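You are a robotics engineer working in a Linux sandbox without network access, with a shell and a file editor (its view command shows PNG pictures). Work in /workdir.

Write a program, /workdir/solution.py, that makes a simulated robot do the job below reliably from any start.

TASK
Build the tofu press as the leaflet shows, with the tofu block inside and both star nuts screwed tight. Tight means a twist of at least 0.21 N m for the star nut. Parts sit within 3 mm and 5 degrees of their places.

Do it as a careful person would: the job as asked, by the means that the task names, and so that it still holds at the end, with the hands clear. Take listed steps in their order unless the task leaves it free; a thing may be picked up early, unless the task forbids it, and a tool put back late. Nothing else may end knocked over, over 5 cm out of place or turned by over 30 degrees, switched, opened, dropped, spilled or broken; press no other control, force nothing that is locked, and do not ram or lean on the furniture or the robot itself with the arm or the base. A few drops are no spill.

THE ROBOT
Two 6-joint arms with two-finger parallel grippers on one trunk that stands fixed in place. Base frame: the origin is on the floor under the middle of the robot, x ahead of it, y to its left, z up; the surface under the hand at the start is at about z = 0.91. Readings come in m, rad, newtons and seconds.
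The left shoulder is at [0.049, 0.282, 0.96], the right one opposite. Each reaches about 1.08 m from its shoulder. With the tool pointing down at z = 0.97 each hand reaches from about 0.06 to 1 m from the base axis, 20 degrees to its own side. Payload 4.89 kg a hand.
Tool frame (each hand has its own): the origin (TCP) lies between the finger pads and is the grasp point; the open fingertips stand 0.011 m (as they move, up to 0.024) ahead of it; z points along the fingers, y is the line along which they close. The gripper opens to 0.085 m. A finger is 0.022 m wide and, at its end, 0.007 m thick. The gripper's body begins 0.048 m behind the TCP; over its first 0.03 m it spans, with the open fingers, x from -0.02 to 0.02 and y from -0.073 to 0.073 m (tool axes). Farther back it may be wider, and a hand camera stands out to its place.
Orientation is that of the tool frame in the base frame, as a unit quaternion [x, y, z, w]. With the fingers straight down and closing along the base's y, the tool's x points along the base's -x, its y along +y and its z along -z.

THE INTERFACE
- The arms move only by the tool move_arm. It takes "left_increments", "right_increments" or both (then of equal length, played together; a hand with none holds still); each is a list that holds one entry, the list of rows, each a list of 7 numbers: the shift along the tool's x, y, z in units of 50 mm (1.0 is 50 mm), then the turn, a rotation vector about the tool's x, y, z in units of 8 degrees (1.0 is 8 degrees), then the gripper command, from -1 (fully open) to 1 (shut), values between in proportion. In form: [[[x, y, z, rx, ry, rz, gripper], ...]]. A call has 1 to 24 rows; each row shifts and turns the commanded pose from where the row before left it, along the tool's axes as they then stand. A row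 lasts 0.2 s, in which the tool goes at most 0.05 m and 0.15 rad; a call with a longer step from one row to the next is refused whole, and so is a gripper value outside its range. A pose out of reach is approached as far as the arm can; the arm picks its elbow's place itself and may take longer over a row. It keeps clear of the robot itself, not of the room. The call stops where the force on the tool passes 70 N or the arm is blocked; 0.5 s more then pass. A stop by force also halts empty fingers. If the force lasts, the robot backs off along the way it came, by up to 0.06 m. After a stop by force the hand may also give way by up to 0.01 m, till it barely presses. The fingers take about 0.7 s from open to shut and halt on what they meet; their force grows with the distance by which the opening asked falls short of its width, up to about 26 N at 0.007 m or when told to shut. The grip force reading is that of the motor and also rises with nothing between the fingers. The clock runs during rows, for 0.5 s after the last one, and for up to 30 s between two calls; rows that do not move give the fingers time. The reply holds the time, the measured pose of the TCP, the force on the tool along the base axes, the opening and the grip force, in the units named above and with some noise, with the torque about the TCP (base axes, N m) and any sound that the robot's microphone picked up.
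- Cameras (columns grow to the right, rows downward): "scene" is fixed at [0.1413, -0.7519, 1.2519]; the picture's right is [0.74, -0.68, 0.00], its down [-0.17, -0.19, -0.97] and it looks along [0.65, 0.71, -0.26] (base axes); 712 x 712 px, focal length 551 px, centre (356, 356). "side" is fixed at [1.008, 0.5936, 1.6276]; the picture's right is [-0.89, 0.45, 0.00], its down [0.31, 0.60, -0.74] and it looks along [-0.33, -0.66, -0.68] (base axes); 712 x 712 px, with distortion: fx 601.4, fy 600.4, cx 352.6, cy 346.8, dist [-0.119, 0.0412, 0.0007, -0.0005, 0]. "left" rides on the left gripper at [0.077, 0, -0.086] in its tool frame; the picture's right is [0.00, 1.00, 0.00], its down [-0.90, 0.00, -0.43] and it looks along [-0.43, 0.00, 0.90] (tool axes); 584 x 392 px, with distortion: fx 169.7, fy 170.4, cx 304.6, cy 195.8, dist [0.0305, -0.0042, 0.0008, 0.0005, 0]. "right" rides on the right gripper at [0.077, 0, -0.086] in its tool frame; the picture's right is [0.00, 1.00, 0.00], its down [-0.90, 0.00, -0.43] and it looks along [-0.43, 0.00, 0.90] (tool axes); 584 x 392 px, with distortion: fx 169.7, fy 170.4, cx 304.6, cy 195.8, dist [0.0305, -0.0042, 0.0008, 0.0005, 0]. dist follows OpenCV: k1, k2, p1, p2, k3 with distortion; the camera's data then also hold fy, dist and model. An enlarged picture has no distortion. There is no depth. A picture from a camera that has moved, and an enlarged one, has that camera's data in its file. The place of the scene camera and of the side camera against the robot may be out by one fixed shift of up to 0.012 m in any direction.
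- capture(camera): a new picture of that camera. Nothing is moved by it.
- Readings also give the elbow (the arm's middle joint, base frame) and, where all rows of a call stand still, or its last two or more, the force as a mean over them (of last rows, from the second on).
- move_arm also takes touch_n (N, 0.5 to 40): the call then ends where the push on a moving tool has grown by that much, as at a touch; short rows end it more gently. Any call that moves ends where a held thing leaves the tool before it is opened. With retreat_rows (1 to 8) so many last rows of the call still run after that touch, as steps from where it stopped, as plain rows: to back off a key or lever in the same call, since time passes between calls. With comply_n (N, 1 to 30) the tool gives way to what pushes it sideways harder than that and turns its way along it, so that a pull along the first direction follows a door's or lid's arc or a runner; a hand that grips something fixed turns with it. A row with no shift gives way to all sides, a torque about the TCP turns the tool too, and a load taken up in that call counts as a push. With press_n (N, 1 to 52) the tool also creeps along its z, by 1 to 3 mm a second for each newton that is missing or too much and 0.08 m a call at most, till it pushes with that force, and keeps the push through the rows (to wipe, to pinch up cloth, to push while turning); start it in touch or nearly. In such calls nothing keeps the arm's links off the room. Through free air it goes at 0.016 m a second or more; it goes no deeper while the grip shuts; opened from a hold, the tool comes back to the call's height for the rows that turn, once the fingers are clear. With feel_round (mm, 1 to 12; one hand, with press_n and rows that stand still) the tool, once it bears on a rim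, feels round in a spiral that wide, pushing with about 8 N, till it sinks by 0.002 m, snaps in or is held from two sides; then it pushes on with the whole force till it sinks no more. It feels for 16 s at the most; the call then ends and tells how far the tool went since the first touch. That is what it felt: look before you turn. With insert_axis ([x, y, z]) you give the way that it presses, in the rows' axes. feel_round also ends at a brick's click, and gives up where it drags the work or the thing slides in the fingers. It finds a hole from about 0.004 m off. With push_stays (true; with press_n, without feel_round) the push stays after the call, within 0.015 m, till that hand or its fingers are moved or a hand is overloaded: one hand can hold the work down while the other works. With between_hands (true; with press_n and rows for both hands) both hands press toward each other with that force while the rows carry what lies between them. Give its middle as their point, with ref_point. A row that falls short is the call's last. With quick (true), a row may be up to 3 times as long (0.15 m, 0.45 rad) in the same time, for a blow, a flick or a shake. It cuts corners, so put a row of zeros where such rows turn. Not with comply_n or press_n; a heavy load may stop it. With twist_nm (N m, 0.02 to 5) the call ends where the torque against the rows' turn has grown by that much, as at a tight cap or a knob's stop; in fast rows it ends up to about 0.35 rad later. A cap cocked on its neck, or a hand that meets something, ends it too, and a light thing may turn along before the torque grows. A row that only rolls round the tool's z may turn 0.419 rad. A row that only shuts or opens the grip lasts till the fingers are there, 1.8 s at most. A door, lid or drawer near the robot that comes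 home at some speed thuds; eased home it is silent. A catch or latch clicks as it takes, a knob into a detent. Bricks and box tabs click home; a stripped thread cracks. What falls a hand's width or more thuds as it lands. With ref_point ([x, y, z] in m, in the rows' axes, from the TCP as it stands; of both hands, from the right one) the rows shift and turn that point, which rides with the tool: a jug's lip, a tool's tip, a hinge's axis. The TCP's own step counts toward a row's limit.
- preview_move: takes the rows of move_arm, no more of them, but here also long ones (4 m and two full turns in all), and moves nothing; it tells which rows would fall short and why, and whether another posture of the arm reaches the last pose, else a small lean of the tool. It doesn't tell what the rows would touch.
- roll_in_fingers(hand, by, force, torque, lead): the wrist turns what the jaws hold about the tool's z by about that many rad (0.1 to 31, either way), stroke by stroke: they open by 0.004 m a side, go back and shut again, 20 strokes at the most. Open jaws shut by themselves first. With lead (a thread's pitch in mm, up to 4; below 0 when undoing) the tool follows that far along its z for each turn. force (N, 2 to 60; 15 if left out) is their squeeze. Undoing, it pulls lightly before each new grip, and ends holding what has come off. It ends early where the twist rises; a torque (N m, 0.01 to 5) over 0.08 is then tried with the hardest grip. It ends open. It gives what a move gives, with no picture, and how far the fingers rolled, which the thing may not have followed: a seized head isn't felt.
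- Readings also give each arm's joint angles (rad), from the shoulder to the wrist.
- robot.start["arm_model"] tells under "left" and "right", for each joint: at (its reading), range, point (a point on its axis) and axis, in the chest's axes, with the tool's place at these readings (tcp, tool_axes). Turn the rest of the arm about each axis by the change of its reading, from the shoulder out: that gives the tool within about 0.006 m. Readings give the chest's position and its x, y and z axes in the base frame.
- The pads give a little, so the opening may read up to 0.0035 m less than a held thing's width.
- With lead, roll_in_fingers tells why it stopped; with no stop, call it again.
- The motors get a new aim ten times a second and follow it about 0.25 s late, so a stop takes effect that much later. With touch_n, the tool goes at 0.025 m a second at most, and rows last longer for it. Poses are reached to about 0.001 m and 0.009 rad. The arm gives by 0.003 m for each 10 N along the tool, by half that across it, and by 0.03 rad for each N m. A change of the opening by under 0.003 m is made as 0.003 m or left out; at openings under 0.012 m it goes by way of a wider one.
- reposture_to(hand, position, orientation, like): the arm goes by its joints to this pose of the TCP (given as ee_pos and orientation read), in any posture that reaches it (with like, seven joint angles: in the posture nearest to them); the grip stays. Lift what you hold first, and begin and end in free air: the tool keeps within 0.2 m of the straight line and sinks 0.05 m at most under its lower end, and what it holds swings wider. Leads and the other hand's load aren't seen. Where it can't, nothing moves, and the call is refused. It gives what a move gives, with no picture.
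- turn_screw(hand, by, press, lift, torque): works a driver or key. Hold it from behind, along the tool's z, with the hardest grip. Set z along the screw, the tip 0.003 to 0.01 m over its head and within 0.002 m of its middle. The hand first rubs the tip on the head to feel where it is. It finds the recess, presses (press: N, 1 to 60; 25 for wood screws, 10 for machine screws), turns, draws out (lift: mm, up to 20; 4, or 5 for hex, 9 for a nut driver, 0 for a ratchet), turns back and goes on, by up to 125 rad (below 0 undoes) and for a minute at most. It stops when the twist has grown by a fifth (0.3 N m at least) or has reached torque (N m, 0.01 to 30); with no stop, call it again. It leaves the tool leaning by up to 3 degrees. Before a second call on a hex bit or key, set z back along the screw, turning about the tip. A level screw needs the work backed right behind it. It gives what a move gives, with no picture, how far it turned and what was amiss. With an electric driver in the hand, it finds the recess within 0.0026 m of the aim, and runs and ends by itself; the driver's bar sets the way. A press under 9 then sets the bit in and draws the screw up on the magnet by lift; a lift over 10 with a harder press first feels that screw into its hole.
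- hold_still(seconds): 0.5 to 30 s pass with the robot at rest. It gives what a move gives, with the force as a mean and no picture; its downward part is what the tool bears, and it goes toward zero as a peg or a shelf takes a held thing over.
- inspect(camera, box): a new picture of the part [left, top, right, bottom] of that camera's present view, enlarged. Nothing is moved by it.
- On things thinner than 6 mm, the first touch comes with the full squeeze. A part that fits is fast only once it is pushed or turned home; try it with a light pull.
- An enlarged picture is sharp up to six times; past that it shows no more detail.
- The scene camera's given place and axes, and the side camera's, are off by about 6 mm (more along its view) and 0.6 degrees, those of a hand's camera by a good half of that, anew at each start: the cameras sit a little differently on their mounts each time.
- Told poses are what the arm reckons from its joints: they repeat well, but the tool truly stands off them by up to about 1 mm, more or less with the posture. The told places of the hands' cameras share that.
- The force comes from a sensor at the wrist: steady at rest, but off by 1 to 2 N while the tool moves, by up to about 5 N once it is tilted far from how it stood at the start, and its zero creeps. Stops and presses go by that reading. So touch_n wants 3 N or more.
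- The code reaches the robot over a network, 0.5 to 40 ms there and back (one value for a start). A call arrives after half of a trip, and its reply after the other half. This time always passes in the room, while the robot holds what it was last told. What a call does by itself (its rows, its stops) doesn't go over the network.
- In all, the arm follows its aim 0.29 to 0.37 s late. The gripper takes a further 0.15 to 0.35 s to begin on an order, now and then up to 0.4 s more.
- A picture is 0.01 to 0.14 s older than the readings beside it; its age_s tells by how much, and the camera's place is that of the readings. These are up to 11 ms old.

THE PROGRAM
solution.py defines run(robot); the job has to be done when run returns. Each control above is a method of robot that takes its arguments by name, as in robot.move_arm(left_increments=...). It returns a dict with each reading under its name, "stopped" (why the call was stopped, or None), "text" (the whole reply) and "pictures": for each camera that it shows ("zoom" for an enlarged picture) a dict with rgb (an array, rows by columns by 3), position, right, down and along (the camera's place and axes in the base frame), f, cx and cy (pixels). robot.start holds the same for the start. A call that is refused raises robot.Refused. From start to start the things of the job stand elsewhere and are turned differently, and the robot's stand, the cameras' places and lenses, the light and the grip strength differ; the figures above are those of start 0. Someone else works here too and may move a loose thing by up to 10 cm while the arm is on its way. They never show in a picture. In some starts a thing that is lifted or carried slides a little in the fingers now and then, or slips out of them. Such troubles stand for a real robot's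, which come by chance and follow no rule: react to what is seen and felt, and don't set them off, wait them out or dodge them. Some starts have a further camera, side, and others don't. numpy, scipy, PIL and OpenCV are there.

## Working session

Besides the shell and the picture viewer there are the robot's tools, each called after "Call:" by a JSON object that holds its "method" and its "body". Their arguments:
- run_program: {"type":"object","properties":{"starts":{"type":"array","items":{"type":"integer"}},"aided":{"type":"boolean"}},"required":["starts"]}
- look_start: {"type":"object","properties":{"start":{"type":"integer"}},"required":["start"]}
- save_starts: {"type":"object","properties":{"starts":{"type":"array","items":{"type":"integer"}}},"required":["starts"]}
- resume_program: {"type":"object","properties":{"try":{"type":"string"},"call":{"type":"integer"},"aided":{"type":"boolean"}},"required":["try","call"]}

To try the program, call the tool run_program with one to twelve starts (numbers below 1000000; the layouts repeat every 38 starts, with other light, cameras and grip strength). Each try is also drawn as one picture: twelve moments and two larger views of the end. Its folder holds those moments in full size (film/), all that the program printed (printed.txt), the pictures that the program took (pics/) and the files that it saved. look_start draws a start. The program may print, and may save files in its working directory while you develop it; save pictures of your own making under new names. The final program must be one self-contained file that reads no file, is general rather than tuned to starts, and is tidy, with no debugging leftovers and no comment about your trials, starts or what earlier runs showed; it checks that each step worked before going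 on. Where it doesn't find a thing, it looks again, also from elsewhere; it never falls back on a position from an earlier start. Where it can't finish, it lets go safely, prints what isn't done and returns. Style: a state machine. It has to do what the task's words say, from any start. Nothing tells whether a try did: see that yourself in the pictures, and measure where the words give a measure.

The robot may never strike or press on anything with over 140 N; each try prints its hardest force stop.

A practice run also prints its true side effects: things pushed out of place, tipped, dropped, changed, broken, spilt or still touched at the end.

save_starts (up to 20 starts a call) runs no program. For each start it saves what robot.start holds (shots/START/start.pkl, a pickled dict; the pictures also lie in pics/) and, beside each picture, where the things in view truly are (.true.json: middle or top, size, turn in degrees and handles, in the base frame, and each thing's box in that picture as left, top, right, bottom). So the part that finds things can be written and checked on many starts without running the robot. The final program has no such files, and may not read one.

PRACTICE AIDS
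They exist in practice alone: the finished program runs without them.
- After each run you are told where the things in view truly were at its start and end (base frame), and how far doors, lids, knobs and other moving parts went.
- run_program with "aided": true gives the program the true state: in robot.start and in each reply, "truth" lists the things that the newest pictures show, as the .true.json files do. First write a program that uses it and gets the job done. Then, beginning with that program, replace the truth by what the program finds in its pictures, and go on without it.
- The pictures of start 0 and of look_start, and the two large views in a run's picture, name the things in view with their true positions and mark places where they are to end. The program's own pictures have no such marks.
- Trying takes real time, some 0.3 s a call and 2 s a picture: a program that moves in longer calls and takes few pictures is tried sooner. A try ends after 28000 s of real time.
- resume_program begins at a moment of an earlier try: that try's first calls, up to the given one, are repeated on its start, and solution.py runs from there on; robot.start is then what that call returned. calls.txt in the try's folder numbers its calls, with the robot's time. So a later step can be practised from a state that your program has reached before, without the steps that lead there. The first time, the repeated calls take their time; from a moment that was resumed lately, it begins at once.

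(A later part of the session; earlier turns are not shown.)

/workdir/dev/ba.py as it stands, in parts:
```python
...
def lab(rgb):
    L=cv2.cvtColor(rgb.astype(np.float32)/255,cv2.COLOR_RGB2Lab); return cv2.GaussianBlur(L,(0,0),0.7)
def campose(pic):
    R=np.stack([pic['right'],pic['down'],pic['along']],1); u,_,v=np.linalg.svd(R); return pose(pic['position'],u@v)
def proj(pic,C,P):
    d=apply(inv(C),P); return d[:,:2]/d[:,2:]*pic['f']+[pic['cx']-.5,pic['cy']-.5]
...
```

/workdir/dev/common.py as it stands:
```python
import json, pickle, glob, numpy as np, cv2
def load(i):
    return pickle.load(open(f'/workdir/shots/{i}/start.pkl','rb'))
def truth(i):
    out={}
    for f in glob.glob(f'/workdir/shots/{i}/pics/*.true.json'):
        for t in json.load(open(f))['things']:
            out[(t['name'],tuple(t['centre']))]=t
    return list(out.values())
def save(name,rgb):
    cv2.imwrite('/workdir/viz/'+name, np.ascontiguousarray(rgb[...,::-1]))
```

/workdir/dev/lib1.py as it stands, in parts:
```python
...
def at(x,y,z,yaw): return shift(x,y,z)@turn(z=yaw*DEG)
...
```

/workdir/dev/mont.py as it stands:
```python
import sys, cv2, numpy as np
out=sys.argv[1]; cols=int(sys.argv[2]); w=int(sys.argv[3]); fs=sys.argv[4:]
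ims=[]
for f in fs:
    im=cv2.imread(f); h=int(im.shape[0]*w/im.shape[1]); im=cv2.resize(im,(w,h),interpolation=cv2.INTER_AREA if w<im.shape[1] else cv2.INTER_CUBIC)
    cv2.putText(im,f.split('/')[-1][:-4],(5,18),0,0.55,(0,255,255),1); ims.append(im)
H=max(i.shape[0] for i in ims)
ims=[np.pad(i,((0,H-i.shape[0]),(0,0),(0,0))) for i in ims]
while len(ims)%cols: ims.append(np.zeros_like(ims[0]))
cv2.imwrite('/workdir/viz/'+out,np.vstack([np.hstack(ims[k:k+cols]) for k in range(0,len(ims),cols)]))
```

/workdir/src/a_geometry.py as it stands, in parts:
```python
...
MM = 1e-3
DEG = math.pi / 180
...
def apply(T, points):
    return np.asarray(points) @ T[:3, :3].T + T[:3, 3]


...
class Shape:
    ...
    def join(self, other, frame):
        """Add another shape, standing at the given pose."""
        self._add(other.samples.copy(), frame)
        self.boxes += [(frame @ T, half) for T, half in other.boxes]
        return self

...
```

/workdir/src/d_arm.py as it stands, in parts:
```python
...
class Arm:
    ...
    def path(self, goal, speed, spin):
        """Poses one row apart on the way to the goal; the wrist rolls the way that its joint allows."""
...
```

Call:
{"method": "run_program", "body": {"starts": [0,3,4,8,14,15,18,21,28,30,31,37], "aided": true}}

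```text
start 0: the program ran to its end; ended at 14 s after 8 calls; force stops 0; side effects: none; picture: runs/017_start0/film.png
truly, at the start (base frame, m): press base middle [0.752, -0.055, 0.967], turned -142.0 degrees; long mould board middle [0.916, 0.116, 0.943], turned -143.0 degrees; short mould board middle [0.863, 0.186, 0.94], turned -143.0 degrees; long mould board middle [0.942, 0.081, 0.943], turned -143.0 degrees; short mould board middle [0.89, 0.151, 0.94], turned -143.0 degrees; drain grid middle [0.546, -0.325, 0.914], turned -71.0 degrees; tofu block middle [0.534, -0.16, 0.931], turned -112.0 degrees; pressing lid middle [0.628, -0.234, 0.926], turned 133.0 degrees; press bar middle [0.634, 0.017, 0.917], turned -130.0 degrees; star nut middle [0.464, -0.27, 0.921], turned -90.0 degrees; star nut middle [0.393, -0.21, 0.921], turned 48.0 degrees; tofu dish middle [0.534, -0.16, 0.915], turned -112.0 degrees; trivet middle [0.707, -0.396, 0.919], turned -135.0 degrees; measuring jug middle [0.87, -0.233, 0.982], turned -105.0 degrees
truly, at the end (base frame, m): press base middle [0.752, -0.055, 0.967], turned -142.0 degrees; long mould board middle [0.916, 0.116, 0.943], turned -143.0 degrees; short mould board middle [0.863, 0.186, 0.94], turned -143.0 degrees; long mould board middle [0.942, 0.081, 0.943], turned -143.0 degrees; short mould board middle [0.89, 0.151, 0.94], turned -143.0 degrees; drain grid middle [0.546, -0.325, 0.914], turned -71.0 degrees; tofu block middle [0.534, -0.16, 0.931], turned -112.0 degrees; pressing lid middle [0.628, -0.234, 0.926], turned 133.0 degrees; press bar middle [0.634, 0.017, 0.917], turned -130.0 degrees; star nut middle [0.464, -0.27, 0.921], turned -90.0 degrees; star nut middle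 [0.393, -0.21, 0.921], turned 48.0 degrees; tofu dish middle [0.534, -0.16, 0.915], turned -112.0 degrees
truly, parts that move: kitchen scale tare button slides from 0 (shut) to 2 (open) mm: -0 at the start, -0 to -0 on the way, -0 at the end

start 3: the program ran to its end; ended at 14 s after 8 calls; force stops 0; side effects: none; picture: runs/017_start3/film.png
truly, at the start (base frame, m): press base middle [0.757, -0.072, 0.967], turned -139.0 degrees; long mould board middle [0.921, 0.121, 0.943], turned -134.0 degrees; short mould board middle [0.857, 0.181, 0.94], turned -134.0 degrees; long mould board middle [0.953, 0.09, 0.943], turned -134.0 degrees; short mould board middle [0.889, 0.151, 0.94], turned -134.0 degrees; drain grid middle [0.593, -0.305, 0.914], turned -148.0 degrees; tofu block middle [0.534, -0.131, 0.931], turned -135.0 degrees; pressing lid middle [0.662, -0.209, 0.926], turned 126.0 degrees; press bar middle [0.669, 0.016, 0.917], turned -135.0 degrees; star nut middle [0.454, -0.263, 0.921], turned 106.0 degrees; star nut middle [0.507, -0.236, 0.921], turned 134.0 degrees; tofu dish middle [0.534, -0.131, 0.915], turned -135.0 degrees
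truly, at the end (base frame, m): press base middle [0.757, -0.072, 0.967], turned -139.0 degrees; long mould board middle [0.921, 0.121, 0.943], turned -134.0 degrees; short mould board middle [0.857, 0.181, 0.94], turned -134.0 degrees; long mould board middle [0.953, 0.09, 0.943], turned -134.0 degrees; short mould board middle [0.889, 0.151, 0.94], turned -134.0 degrees; drain grid middle [0.593, -0.305, 0.914], turned -148.0 degrees; tofu block middle [0.534, -0.131, 0.931], turned -135.0 degrees; pressing lid middle [0.662, -0.209, 0.926], turned 126.0 degrees; press bar middle [0.669, 0.016, 0.917], turned -135.0 degrees; star nut middle [0.454, -0.263, 0.921], turned 106.0 degrees; star nut middle [0.507, -0.236, 0.921], turned 134.0 degrees; tofu dish middle [0.534, -0.131, 0.915], turned -135.0 degrees
truly, parts that move: kitchen scale tare button slides from 0 (shut) to 2 (open) mm: -0 at the start, -0 to -0 on the way, -0 at the end

start 4: the program ran to its end; ended at 15 s after 8 calls; force stops 0; side effects: none; picture: runs/017_start4/film.png
truly, at the start (base frame, m): press base middle [0.789, 0.041, 0.967], turned -145.0 degrees; long mould board middle [0.932, 0.242, 0.943], turned -136.0 degrees; short mould board middle [0.872, 0.306, 0.94], turned -136.0 degrees; long mould board middle [0.962, 0.21, 0.943], turned -136.0 degrees; short mould board middle [0.902, 0.274, 0.94], turned -136.0 degrees; drain grid middle [0.528, -0.159, 0.914], turned -61.0 degrees; tofu block middle [0.589, -0.035, 0.931], turned -129.0 degrees; pressing lid middle [0.686, -0.141, 0.926], turned -129.0 degrees; press bar middle [0.687, 0.125, 0.917], turned -142.0 degrees; star nut middle [0.427, -0.131, 0.921], turned 68.0 degrees; star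 nut middle [0.479, -0.065, 0.921], turned -147.0 degrees; tofu dish middle [0.589, -0.035, 0.915], turned -129.0 degrees; trivet middle [0.743, -0.29, 0.919], turned -135.0 degrees; board rack middle [0.917, 0.258, 0.916], turned -136.0 degrees
truly, at the end (base frame, m): press base middle [0.789, 0.041, 0.967], turned -145.0 degrees; long mould board middle [0.932, 0.242, 0.943], turned -136.0 degrees; short mould board middle [0.872, 0.306, 0.94], turned -136.0 degrees; long mould board middle [0.962, 0.21, 0.943], turned -136.0 degrees; short mould board middle [0.902, 0.274, 0.94], turned -136.0 degrees; drain grid middle [0.528, -0.159, 0.914], turned -61.0 degrees; tofu block middle [0.589, -0.035, 0.931], turned -129.0 degrees; pressing lid middle [0.686, -0.141, 0.926], turned -129.0 degrees; press bar middle [0.687, 0.125, 0.917], turned -142.0 degrees; star nut middle [0.427, -0.131, 0.921], turned 68.0 degrees; star nut middle [0.479, -0.065, 0.921], turned -147.0 degrees; tofu dish middle [0.589, -0.035, 0.915], turned -129.0 degrees
truly, parts that move: kitchen scale tare button slides from 0 (shut) to 2 (open) mm: -0 at the start, -0 to -0 on the way, -0 at the end

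start 8: the program ran to its end; ended at 14 s after 8 calls; force stops 0; side effects: none; picture: runs/017_start8/film.png
truly, at the start (base frame, m): press base middle [0.797, 0.036, 0.967], turned -134.0 degrees; long mould board middle [0.965, 0.248, 0.943], turned -129.0 degrees; short mould board middle [0.897, 0.303, 0.94], turned -129.0 degrees; long mould board middle [0.999, 0.22, 0.943], turned -129.0 degrees; short mould board middle [0.931, 0.275, 0.94], turned -129.0 degrees; drain grid middle [0.574, -0.238, 0.914], turned -170.0 degrees; tofu block middle [0.592, -0.051, 0.931], turned -147.0 degrees; pressing lid middle [0.669, -0.143, 0.926], turned -64.0 degrees; press bar middle [0.714, 0.152, 0.917], turned -142.0 degrees; star nut middle [0.485, -0.156, 0.921], turned 38.0 degrees; star nut middle [0.475, -0.087, 0.921], turned 31.0 degrees; tofu dish middle [0.592, -0.051, 0.915], turned -147.0 degrees; trivet middle [0.742, -0.29, 0.919], turned -135.0 degrees
truly, at the end (base frame, m): press base middle [0.797, 0.036, 0.967], turned -134.0 degrees; long mould board middle [0.965, 0.248, 0.943], turned -129.0 degrees; short mould board middle [0.897, 0.303, 0.94], turned -129.0 degrees; long mould board middle [0.999, 0.22, 0.943], turned -129.0 degrees; short mould board middle [0.931, 0.275, 0.94], turned -129.0 degrees; drain grid middle [0.574, -0.238, 0.914], turned -170.0 degrees; tofu block middle [0.592, -0.051, 0.931], turned -147.0 degrees; pressing lid middle [0.669, -0.143, 0.926], turned -64.0 degrees; press bar middle [0.714, 0.152, 0.917], turned -142.0 degrees; star nut middle [0.485, -0.156, 0.921], turned 38.0 degrees; star nut middle [0.475, -0.087, 0.921], turned 31.0 degrees; tofu dish middle [0.592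, -0.051, 0.915], turned -147.0 degrees
truly, parts that move: kitchen scale tare button slides from 0 (shut) to 2 (open) mm: -0 at the start, -0 to -0 on the way, -0 at the end

start 14: the program ran to its end; ended at 16 s after 8 calls; force stops 0; side effects: none; picture: runs/017_start14/film.png
truly, at the start (base frame, m): press base middle [0.772, -0.039, 0.967], turned -127.0 degrees; long mould board middle [0.952, 0.182, 0.943], turned -116.0 degrees; short mould board middle [0.872, 0.221, 0.94], turned -116.0 degrees; long mould board middle [0.991, 0.163, 0.943], turned -116.0 degrees; short mould board middle [0.912, 0.201, 0.94], turned -116.0 degrees; drain grid middle [0.579, -0.266, 0.914], turned 1.0 degrees; tofu block middle [0.569, -0.095, 0.931], turned -135.0 degrees; pressing lid middle [0.662, -0.171, 0.926], turned -30.0 degrees; press bar middle [0.701, 0.083, 0.917], turned 47.0 degrees; star nut middle [0.466, -0.167, 0.921], turned -106.0 degrees; star nut middle [0.459, -0.245, 0.921], turned -23.0 degrees; tofu dish middle [0.569, -0.095, 0.915], turned -135.0 degrees
truly, at the end (base frame, m): press base middle [0.772, -0.039, 0.967], turned -127.0 degrees; long mould board middle [0.952, 0.182, 0.943], turned -116.0 degrees; short mould board middle [0.872, 0.221, 0.94], turned -116.0 degrees; long mould board middle [0.991, 0.163, 0.943], turned -116.0 degrees; short mould board middle [0.912, 0.201, 0.94], turned -116.0 degrees; drain grid middle [0.579, -0.266, 0.914], turned 1.0 degrees; tofu block middle [0.569, -0.095, 0.931], turned -135.0 degrees; pressing lid middle [0.662, -0.171, 0.926], turned -30.0 degrees; press bar middle [0.701, 0.083, 0.917], turned 47.0 degrees; star nut middle [0.466, -0.167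, 0.921], turned -106.0 degrees; star nut middle [0.459, -0.245, 0.921], turned -23.0 degrees; tofu dish middle [0.569, -0.095, 0.915], turned -135.0 degrees
truly, parts that move: kitchen scale tare button slides from 0 (shut) to 2 (open) mm: -0 at the start, -0 to -0 on the way, -0 at the end

start 15: the program ran to its end; ended at 15 s after 8 calls; force stops 0; side effects: none; picture: runs/017_start15/film.png
truly, at the start (base frame, m): press base middle [0.777, -0.095, 0.967], turned -138.0 degrees; long mould board middle [0.917, 0.086, 0.943], turned -148.0 degrees; short mould board middle [0.871, 0.161, 0.94], turned -148.0 degrees; long mould board middle [0.94, 0.049, 0.943], turned -148.0 degrees; short mould board middle [0.894, 0.124, 0.94], turned -148.0 degrees; drain grid middle [0.553, -0.349, 0.914], turned -138.0 degrees; tofu block middle [0.563, -0.163, 0.931], turned -129.0 degrees; pressing lid middle [0.686, -0.252, 0.926], turned 107.0 degrees; press bar middle [0.693, -0.03, 0.917], turned -142.0 degrees; star nut middle [0.447, -0.232, 0.921], turned 75.0 degrees; star nut middle [0.519, -0.282, 0.921], turned -53.0 degrees; trivet middle [0.742, -0.431, 0.919], turned -135.0 degrees; tofu dish middle [0.563, -0.163, 0.915], turned -129.0 degrees; measuring jug middle [0.905, -0.269, 0.982], turned -105.0 degrees
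truly, at the end (base frame, m): press base middle [0.777, -0.095, 0.967], turned -138.0 degrees; long mould board middle [0.917, 0.086, 0.943], turned -148.0 degrees; short mould board middle [0.871, 0.161, 0.94], turned -148.0 degrees; long mould board middle [0.94, 0.049, 0.943], turned -148.0 degrees; short mould board middle [0.894, 0.124, 0.94], turned -148.0 degrees; drain grid middle [0.553, -0.349, 0.914], turned -138.0 degrees; tofu block middle [0.563, -0.163, 0.931], turned -129.0 degrees; pressing lid middle [0.686, -0.252, 0.926], turned 107.0 degrees; press bar middle [0.693, -0.03, 0.917], turned -142.0 degrees; star nut middle [0.447, -0.232, 0.921], turned 75.0 degrees; star nut middle [0.519, -0.282, 0.921], turned -53.0 degrees; tofu dish middle [0.563, -0.163, 0.915], turned -129.0 degrees
truly, parts that move: kitchen scale tare button slides from 0 (shut) to 2 (open) mm: -0 at the start, -0 to -0 on the way, -0 at the end

start 18: the program ran to its end; ended at 14 s after 8 calls; force stops 0; side effects: none; picture: runs/017_start18/film.png
truly, at the start (base frame, m): press base middle [0.767, 0.056, 0.967], turned -132.0 degrees; long mould board middle [0.938, 0.243, 0.943], turned -109.0 degrees; short mould board middle [0.855, 0.271, 0.94], turned -109.0 degrees; long mould board middle [0.98, 0.229, 0.943], turned -109.0 degrees; short mould board middle [0.896, 0.257, 0.94], turned -109.0 degrees; drain grid middle [0.59, -0.243, 0.914], turned -144.0 degrees; tofu block middle [0.586, -0.051, 0.931], turned -143.0 degrees; pressing lid middle [0.668, -0.116, 0.926], turned -139.0 degrees; press bar middle [0.692, 0.117, 0.917], turned -136.0 degrees; star nut middle [0.492, -0.113, 0.921], turned -156.0 degrees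; star nut middle [0.403, -0.105, 0.921], turned 81.0 degrees; tofu dish middle [0.586, -0.051, 0.915], turned -143.0 degrees; trivet middle [0.742, -0.29, 0.919], turned -135.0 degrees; measuring jug middle [0.905, -0.127, 0.982], turned -105.0 degrees
truly, at the end (base frame, m): press base middle [0.767, 0.056, 0.967], turned -132.0 degrees; long mould board middle [0.938, 0.243, 0.943], turned -109.0 degrees; short mould board middle [0.855, 0.271, 0.94], turned -109.0 degrees; long mould board middle [0.98, 0.229, 0.943], turned -109.0 degrees; short mould board middle [0.896, 0.257, 0.94], turned -109.0 degrees; drain grid middle [0.59, -0.243, 0.914], turned -144.0 degrees; tofu block middle [0.586, -0.051, 0.931], turned -143.0 degrees; pressing lid middle [0.668, -0.116, 0.926], turned -139.0 degrees; press bar middle [0.692, 0.117, 0.917], turned -136.0 degrees; star nut middle [0.492, -0.113, 0.921], turned -156.0 degrees; star nut middle [0.403, -0.105, 0.921], turned 81.0 degrees; tofu dish middle [0.586, -0.051, 0.915], turned -143.0 degrees
truly, parts that move: kitchen scale tare button slides from 0 (shut) to 2 (open) mm: -0 at the start, -0 to -0 on the way, -0 at the end

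start 21: the program ran to its end; ended at 13 s after 8 calls; force stops 0; side effects: none; picture: runs/017_start21/film.png
truly, at the start (base frame, m): press base middle [0.808, 0.113, 0.967], turned -133.0 degrees; long mould board middle [0.925, 0.285, 0.943], turned -135.0 degrees; short mould board middle [0.863, 0.347, 0.94], turned -135.0 degrees; long mould board middle [0.955, 0.253, 0.943], turned -135.0 degrees; short mould board middle [0.894, 0.316, 0.94], turned -135.0 degrees; drain grid middle [0.565, -0.118, 0.914], turned 154.0 degrees; tofu block middle [0.57, 0.057, 0.931], turned -134.0 degrees; pressing lid middle [0.663, -0.081, 0.926], turned 140.0 degrees; press bar middle [0.709, 0.203, 0.917], turned -145.0 degrees; star nut middle [0.696, 0.002, 0.921], turned 155.0 degrees; star nut middle [0.521, -0.036, 0.921], turned 145.0 degrees; tofu dish middle [0.57, 0.057, 0.915], turned -134.0 degrees; trivet middle [0.742, -0.219, 0.919], turned -135.0 degrees
truly, at the end (base frame, m): press base middle [0.808, 0.113, 0.967], turned -133.0 degrees; long mould board middle [0.925, 0.285, 0.943], turned -135.0 degrees; short mould board middle [0.863, 0.347, 0.94], turned -135.0 degrees; long mould board middle [0.955, 0.253, 0.943], turned -135.0 degrees; short mould board middle [0.894, 0.316, 0.94], turned -135.0 degrees; drain grid middle [0.565, -0.118, 0.914], turned 154.0 degrees; tofu block middle [0.57, 0.057, 0.931], turned -134.0 degrees; pressing lid middle [0.663, -0.081, 0.926], turned 140.0 degrees; press bar middle [0.709, 0.203, 0.917], turned -145.0 degrees; star nut middle [0.696, 0.002, 0.921], turned 155.0 degrees; star nut middle [0.521, -0.036, 0.921], turned 145.0 degrees; tofu dish middle [0.57,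 0.057, 0.915], turned -134.0 degrees
truly, parts that move: kitchen scale tare button slides from 0 (shut) to 2 (open) mm: -0 at the start, -0 to -0 on the way, -0 at the end

start 28: the program ran to its end; ended at 14 s after 8 calls; force stops 0; side effects: none; picture: runs/017_start28/film.png
truly, at the start (base frame, m): press base middle [0.752, 0.156, 0.967], turned -141.0 degrees; long mould board middle [0.918, 0.348, 0.943], turned -137.0 degrees; short mould board middle [0.859, 0.413, 0.94], turned -137.0 degrees; long mould board middle [0.948, 0.316, 0.943], turned -137.0 degrees; short mould board middle [0.888, 0.381, 0.94], turned -137.0 degrees; drain grid middle [0.571, -0.117, 0.914], turned 58.0 degrees; tofu block middle [0.547, 0.081, 0.931], turned -148.0 degrees; pressing lid middle [0.639, 0.014, 0.926], turned -148.0 degrees; press bar middle [0.654, 0.233, 0.917], turned 59.0 degrees; star nut middle [0.418, -0.036, 0.921], turned -93.0 degrees; star nut middle [0.515, -0.046, 0.921], turned 108.0 degrees; tofu dish middle [0.547, 0.081, 0.915], turned -148.0 degrees; trivet middle [0.707, -0.184, 0.919], turned -135.0 degrees; board rack middle [0.903, 0.364, 0.916], turned -137.0 degrees; measuring jug middle [0.87, -0.021, 0.982], turned -105.0 degrees
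truly, at the end (base frame, m): press base middle [0.752, 0.156, 0.967], turned -141.0 degrees; long mould board middle [0.918, 0.348, 0.943], turned -137.0 degrees; short mould board middle [0.859, 0.413, 0.94], turned -137.0 degrees; long mould board middle [0.948, 0.316, 0.943], turned -137.0 degrees; short mould board middle [0.888, 0.381, 0.94], turned -137.0 degrees; drain grid middle [0.571, -0.117, 0.914], turned 58.0 degrees; tofu block middle [0.547, 0.081, 0.931], turned -148.0 degrees; pressing lid middle [0.639, 0.014, 0.926], turned -148.0 degrees; press bar middle [0.654, 0.233, 0.917], turned 59.0 degrees; star nut middle [0.418, -0.036, 0.921], turned -93.0 degrees; star nut middle [0.515, -0.046, 0.921], turned 108.0 degrees; tofu dish middle [0.547, 0.081, 0.915], turned -148.0 degrees; measuring jug middle [0.87, -0.021, 0.982], turned -105.0 degrees
truly, parts that move: kitchen scale tare button slides from 0 (shut) to 2 (open) mm: -0 at the start, -0 to -0 on the way, -0 at the end

start 30: the program ran to its end; ended at 15 s after 8 calls; force stops 0; side effects: none; picture: runs/017_start30/film.png
truly, at the start (base frame, m): press base middle [0.705, -0.107, 0.967], turned -130.0 degrees; long mould board middle [0.894, 0.097, 0.943], turned -120.0 degrees; short mould board middle [0.818, 0.141, 0.94], turned -120.0 degrees; long mould board middle [0.932, 0.075, 0.943], turned -120.0 degrees; short mould board middle [0.856, 0.119, 0.94], turned -120.0 degrees; drain grid middle [0.526, -0.35, 0.914], turned -76.0 degrees; tofu block middle [0.512, -0.184, 0.931], turned -146.0 degrees; pressing lid middle [0.606, -0.266, 0.926], turned 99.0 degrees; press bar middle [0.638, 0.016, 0.917], turned -145.0 degrees;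 star nut middle [0.436, -0.3, 0.921], turned -152.0 degrees; star nut middle [0.41, -0.225, 0.921], turned 170.0 degrees; tofu dish middle [0.512, -0.184, 0.915], turned -146.0 degrees; trivet middle [0.672, -0.431, 0.919], turned -135.0 degrees; measuring jug middle [0.834, -0.269, 0.982], turned -105.0 degrees
truly, at the end (base frame, m): press base middle [0.705, -0.107, 0.967], turned -130.0 degrees; long mould board middle [0.894, 0.097, 0.943], turned -120.0 degrees; short mould board middle [0.818, 0.141, 0.94], turned -120.0 degrees; long mould board middle [0.932, 0.075, 0.943], turned -120.0 degrees; short mould board middle [0.856, 0.119, 0.94], turned -120.0 degrees; drain grid middle [0.526, -0.35, 0.914], turned -76.0 degrees; tofu block middle [0.512, -0.184, 0.931], turned -146.0 degrees; pressing lid middle [0.606, -0.266, 0.926], turned 99.0 degrees; press bar middle [0.638, 0.016, 0.917], turned -145.0 degrees; star nut middle [0.436, -0.3, 0.921], turned -152.0 degrees; star nut middle [0.41, -0.225, 0.921], turned 170.0 degrees
truly, parts that move: kitchen scale tare button slides from 0 (shut) to 2 (open) mm: -0 at the start, -0 to -0 on the way, -0 at the end

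start 31: the program ran to its end; ended at 14 s after 8 calls; force stops 0; side effects: none; picture: runs/017_start31/film.png
truly, at the start (base frame, m): press base middle [0.636, -0.051, 0.967], turned -134.0 degrees; long mould board middle [0.804, 0.145, 0.943], turned -147.0 degrees; short mould board middle [0.757, 0.219, 0.94], turned -147.0 degrees; long mould board middle [0.828, 0.109, 0.943], turned -147.0 degrees; short mould board middle [0.781, 0.182, 0.94], turned -147.0 degrees; drain grid middle [0.468, -0.251, 0.914], turned -133.0 degrees; tofu block middle [0.408, -0.101, 0.931], turned -144.0 degrees; pressing lid middle [0.539, -0.192, 0.926], turned 129.0 degrees; press bar middle [0.56, 0.07, 0.917], turned -129.0 degrees; star nut middle [0.443, -0.342, 0.921], turned 60.0 degrees; star nut middle [0.369, -0.214, 0.921], turned 60.0 degrees; tofu dish middle [0.408, -0.101, 0.915], turned -144.0 degrees; trivet middle [0.601, -0.361, 0.919], turned -135.0 degrees; board rack middle [0.792, 0.164, 0.916], turned -147.0 degrees; measuring jug middle [0.764, -0.198, 0.982], turned -105.0 degrees
truly, at the end (base frame, m): press base middle [0.636, -0.051, 0.967], turned -134.0 degrees; long mould board middle [0.804, 0.145, 0.943], turned -147.0 degrees; short mould board middle [0.757, 0.219, 0.94], turned -147.0 degrees; long mould board middle [0.828, 0.109, 0.943], turned -147.0 degrees; short mould board middle [0.781, 0.182, 0.94], turned -147.0 degrees; drain grid middle [0.468, -0.251, 0.914], turned -133.0 degrees; tofu block middle [0.408, -0.101, 0.931], turned -144.0 degrees; pressing lid middle [0.539, -0.192, 0.926], turned 129.0 degrees; press bar middle [0.56, 0.07, 0.917], turned -129.0 degrees; star nut middle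 [0.443, -0.342, 0.921], turned 60.0 degrees; star nut middle [0.369, -0.214, 0.921], turned 60.0 degrees; board rack middle [0.792, 0.164, 0.916], turned -147.0 degrees; kitchen scale tare button middle [0.812, -0.027, 0.929], slid to -0.0 (shut 0.0, open 0.002); tofu dish middle [0.408, -0.101, 0.915], turned -144.0 degrees
truly, parts that move: kitchen scale tare button slides from 0 (shut) to 2 (open) mm: -0 at the start, -0 to -0 on the way, -0 at the end

start 37: the program ran to its end; ended at 14 s after 8 calls; force stops 0; side effects: none; picture: runs/017_start37/film.png
truly, at the start (base frame, m): press base middle [0.748, -0.075, 0.967], turned -132.0 degrees; long mould board middle [0.925, 0.153, 0.943], turned -113.0 degrees; short mould board middle [0.844, 0.187, 0.94], turned -113.0 degrees; long mould board middle [0.965, 0.135, 0.943], turned -113.0 degrees; short mould board middle [0.884, 0.17, 0.94], turned -113.0 degrees; drain grid middle [0.535, -0.345, 0.914], turned -75.0 degrees; tofu block middle [0.528, -0.134, 0.931], turned -129.0 degrees; pressing lid middle [0.618, -0.243, 0.926], turned 180.0 degrees; press bar middle [0.64, 0.017, 0.917], turned -143.0 degrees; star nut middle [0.434, -0.191, 0.921], turned -100.0 degrees; star nut middle [0.476, -0.242, 0.921], turned 101.0 degrees; tofu dish middle [0.528, -0.134, 0.915], turned -129.0 degrees; board rack middle [0.905, 0.161, 0.916], turned -113.0 degrees
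truly, at the end (base frame, m): press base middle [0.748, -0.075, 0.967], turned -132.0 degrees; long mould board middle [0.925, 0.153, 0.943], turned -113.0 degrees; short mould board middle [0.844, 0.187, 0.94], turned -113.0 degrees; long mould board middle [0.965, 0.135, 0.943], turned -113.0 degrees; short mould board middle [0.884, 0.17, 0.94], turned -113.0 degrees; drain grid middle [0.535, -0.345, 0.914], turned -75.0 degrees; tofu block middle [0.528, -0.134, 0.931], turned -129.0 degrees; pressing lid middle [0.618, -0.243, 0.926], turned 180.0 degrees; press bar middle [0.64, 0.017, 0.917], turned -143.0 degrees; star nut middle [0.434, -0.191, 0.921], turned -100.0 degrees; star nut middle [0.476, -0.242, 0.921], turned 101.0 degrees; tofu dish middle [0.528, -0.134, 0.915], turned -129.0 degrees
truly, parts that move: kitchen scale tare button slides from 0 (shut) to 2 (open) mm: -0 at the start, -0 to -0 on the way, -0 at the end
```

```bash
cd /workdir; python3 dev/mont.py m.png 3 584 $(for i in 8 14 21 37; do ls runs/017_start$i/pics/*zoom.png; done)
```

```text
(no output)
```

View /workdir/viz/m.png

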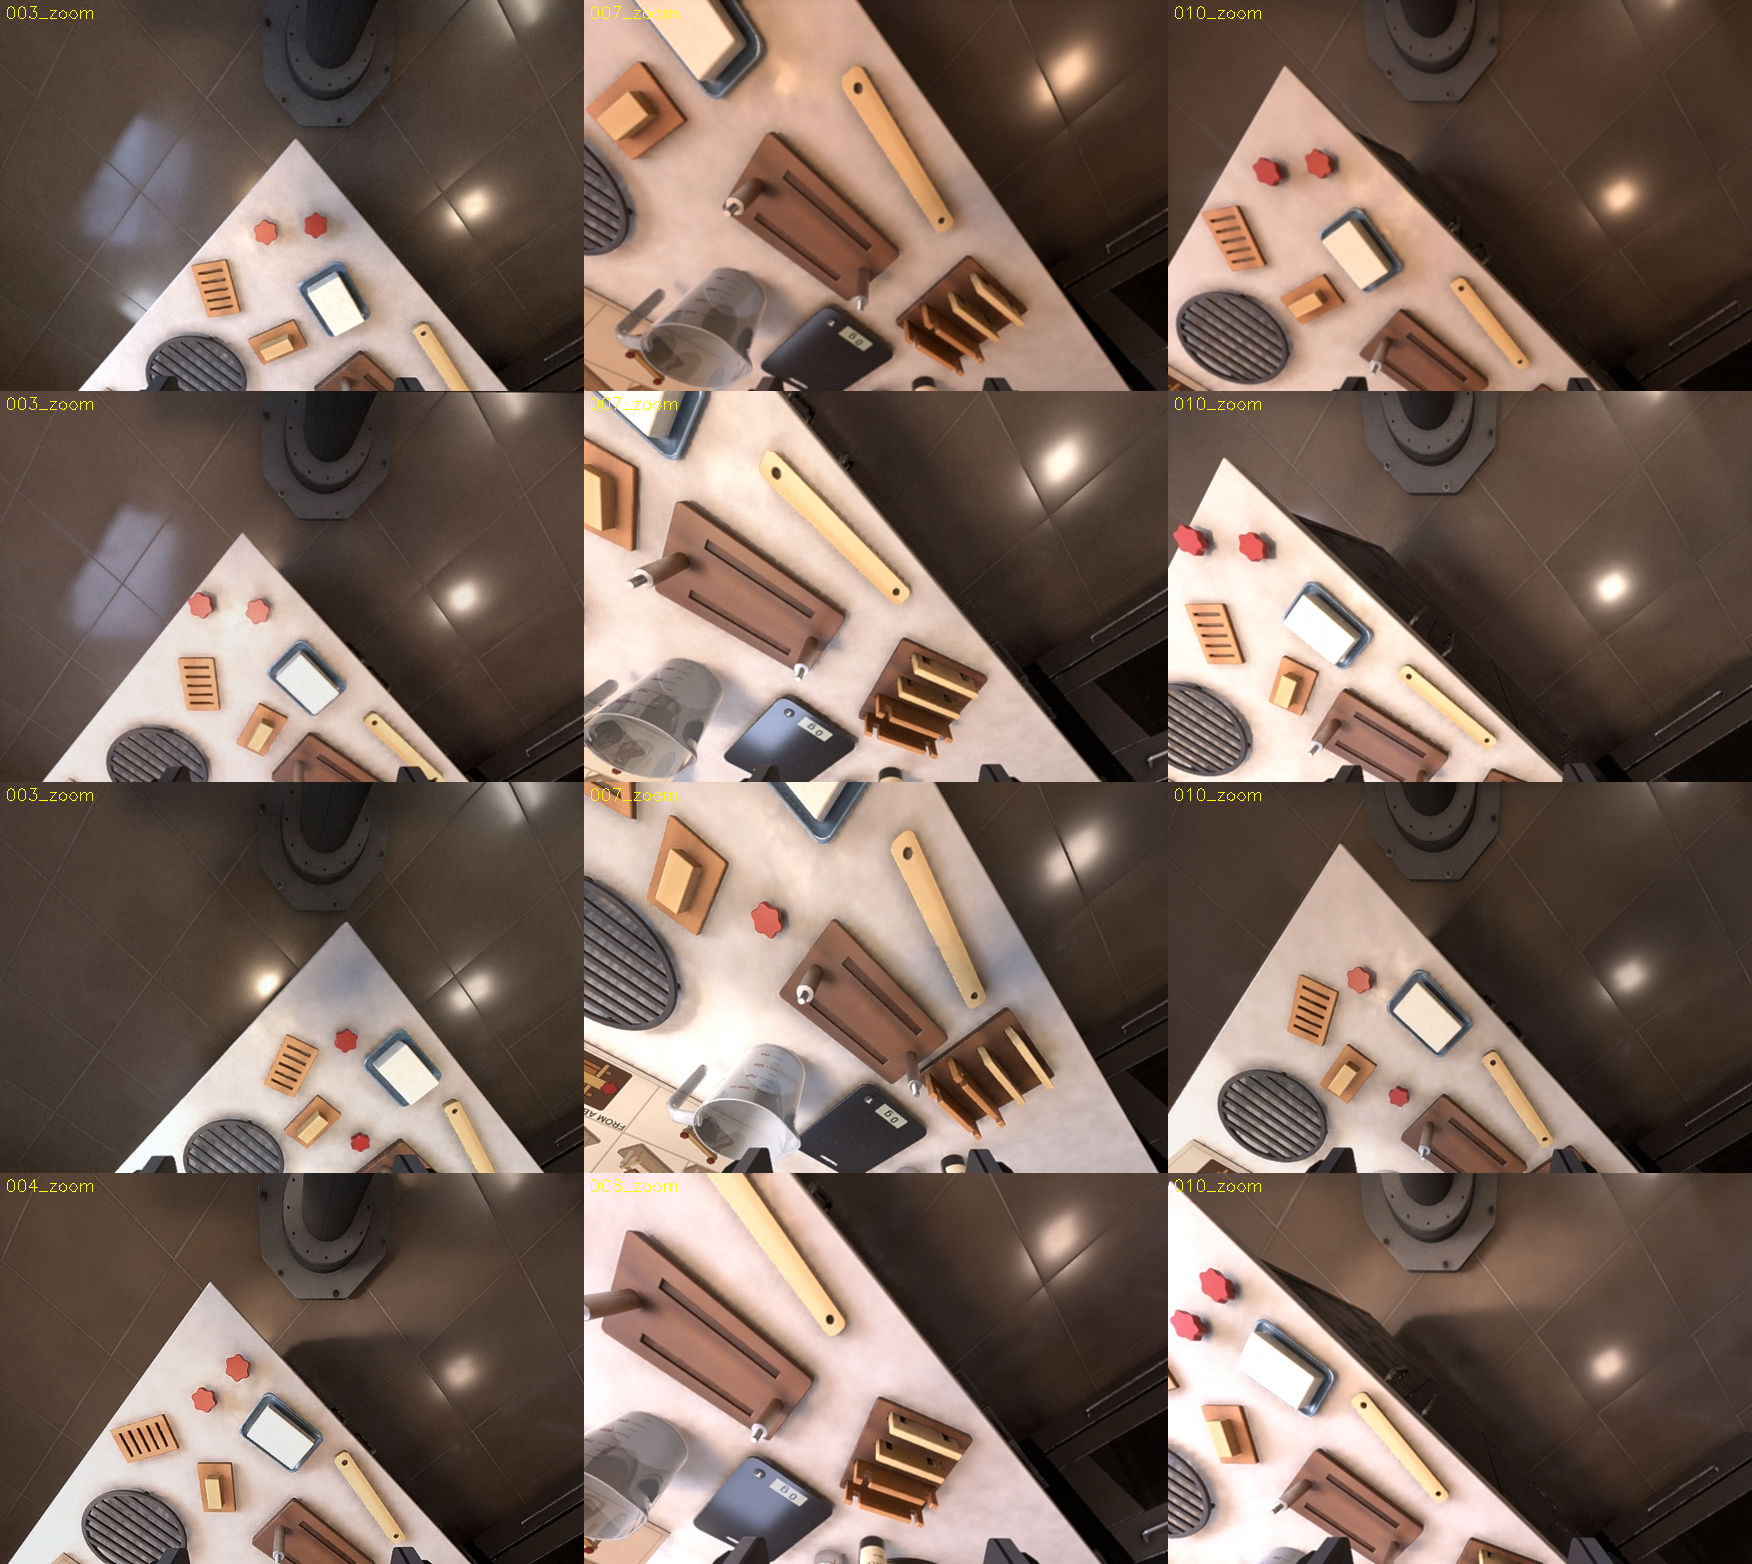

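```bash
cd /workdir; cat > dev/cstat.py <<'EOF'
import sys,glob; sys.path[:0]=['src','dev']
from lib1 import *
from common import truth
import ba
pts={'press base':[(40,0,20),(-30,0,20),(0,50,20),(0,-50,20)],'drain grid':[(7.5,0,9),(-22,0,9),(38,0,9),(0,23,9)],'tofu block':[(0,0,33),(25,10,33)],'pressing lid':[(0,0,31),(15,0,31)],'press bar':[(0,0,14),(50,0,14),(-50,0,14)],'star nut':[(0,0,23)],'long mould board':[(0,0,56),(25,0,56)],'short mould board':[(0,0,50),(25,0,50)],'tofu dish':[(52,0,5),(0,36,5)]}
S={k:[] for k in pts}; S['counter']=[]
for d in sorted(glob.glob('runs/017_*')):
    i=int(d.split('start')[1]); T=truth(i)
    for l in pickle.load(open(d+'/log.pkl','rb')):
        pic=l['pic']; C=ba.campose(pic); L=ba.lab(pic['rgb'])
        for t in T:
            if t['name'] in pts:
                P=at(*t['centre'][:2],t['foot_top_z'][0],t['yaw'])
                for k,ps in ((t['name'],pts[t['name']]),('counter',[(0,30,0)] if t['name']=='press bar' else [])):
                  for p in ps:
                    u=ba.proj(pic,C,apply(P,np.array([p])*MM))[0]
                    if 5<u[0]<578 and 5<u[1]<370:
                        v=L[int(u[1]+.5),int(u[0]+.5)]; c=pic['rgb'][int(u[1]+.5),int(u[0]+.5)].astype(float)
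                        S[k].append([v[0],math.hypot(v[1],v[2]),math.atan2(v[2],v[1])/DEG,(c[0]-c[2])/(c[0]+c[2]),(c[0]-c[1])/(c[0]+c[1])])
for k,v in S.items():
    v=np.array(v); print(f'{k:18s}',len(v),' | '.join(n+' '+' '.join(f'{x:.2f}' if j>2 else f'{x:.0f}' for x in np.percentile(v[:,j],[2,15,50,85,98])) for j,n in enumerate('L C hue warm red'.split())))
EOF
python3 dev/cstat.py; python3 - <<'EOF'
import pickle
o=pickle.load(open('/workdir/dev/ba2.pkl','rb'))
for k,v in o[2].items(): print(k,{a:round(float(b),2) for a,b in v.items()})
EOF
```

```text
press base         93 L 33 39 46 57 70 | C 11 18 24 28 32 | hue 40 45 49 52 55 | warm 0.11 0.22 0.29 0.33 0.39 | red 0.10 0.16 0.18 0.20 0.24
drain grid         78 L 39 60 65 76 83 | C 19 31 37 40 44 | hue 51 57 60 63 65 | warm 0.17 0.29 0.34 0.38 0.44 | red 0.10 0.15 0.18 0.20 0.23
tofu block         48 L 85 91 95 100 100 | C 0 0 7 14 19 | hue -128 72 82 121 152 | warm -0.01 0.00 0.04 0.10 0.13 | red -0.01 0.00 0.01 0.04 0.06
pressing lid       58 L 68 73 80 90 97 | C 25 30 35 38 42 | hue 65 70 74 86 103 | warm 0.14 0.21 0.28 0.31 0.34 | red 0.01 0.06 0.11 0.13 0.16
press bar          99 L 66 72 80 93 99 | C 22 27 33 38 41 | hue 67 71 75 90 109 | warm 0.10 0.17 0.26 0.30 0.34 | red 0.00 0.04 0.11 0.12 0.16
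star nut           45 L 32 42 53 63 70 | C 37 47 51 58 64 | hue 18 25 33 37 39 | warm 0.27 0.36 0.43 0.51 0.56 | red 0.23 0.33 0.39 0.47 0.54
long mould board   48 L 26 52 59 79 87 | C 17 34 39 43 45 | hue 49 56 59 61 77 | warm 0.11 0.35 0.40 0.46 0.65 | red 0.08 0.15 0.20 0.23 0.31
short mould board  51 L 38 65 74 84 99 | C 21 25 33 38 41 | hue 64 69 73 77 108 | warm 0.09 0.22 0.29 0.32 0.41 | red 0.00 0.08 0.12 0.14 0.19
tofu dish          52 L 30 37 66 100 100 | C 0 0 5 12 15 | hue -110 -102 -52 87 110 | warm -0.15 -0.09 -0.00 0.05 0.11 | red -0.09 -0.03 0.00 0.03 0.07
counter            34 L 49 63 73 88 92 | C 3 7 13 19 20 | hue 15 41 58 65 68 | warm 0.02 0.06 0.10 0.16 0.23 | red 0.02 0.04 0.06 0.08 0.12
base {'L': 212.0, 'W': 116.0, 'r': 6.18, 'top': 19.57, 'c': 1.05, 'gl': 136.9, 'gw': 10.72, 'gy': 34.01, 'gd': 6.67, 'px': 86.02, 'pr': 8.99, 'sh': 93.64, 'sr': 3.93, 'H': 113.97, 'foot': 3.02, 'gc': 1.03}
grid {'L': 88.06, 'W': 55.0, 'H': 8.98, 'r': 2.04, 'c': 0.97, 'sw': 3.9, 'sl': 37.89, 'sp': 15.01, 'sc': 1.02}
lid {'L': 88.01, 'W': 55.04, 'H': 9.96, 'r': 2.0, 'c': 1.0, 'hl': 51.98, 'hw': 22.01, 'HH': 30.31, 'hc': 0.01}
bar {'L': 203.87, 'W': 26.06, 'H': 12.34, 'r': 7.76, 'c': 0.0, 'hx': 86.06, 'hr': 4.73, 'hc': -0.01}
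tofu {'L': 84.04, 'W': 52.01, 'H': 33.08, 'r': 2.0, 'c': 1.99}
nut {'r0': 15.61, 'a1': 1.63, 'a2': -0.0, 'z0': 9.53, 'H': 22.51, 'c': 0.99, 'br': 8.92}
long {'L': 135.92, 'H': 55.67, 'T': 10.04, 'nx': 50.44, 'nw': 10.85, 'nd': 24.98, 'c': 1.0, 'cc': 0.0}
short {'L': 103.97, 'H': 49.73, 'T': 10.06, 'nx': 33.97, 'nw': 10.72, 'nd': 25.0, 'c': 1.01, 'cc': 0.0}
```

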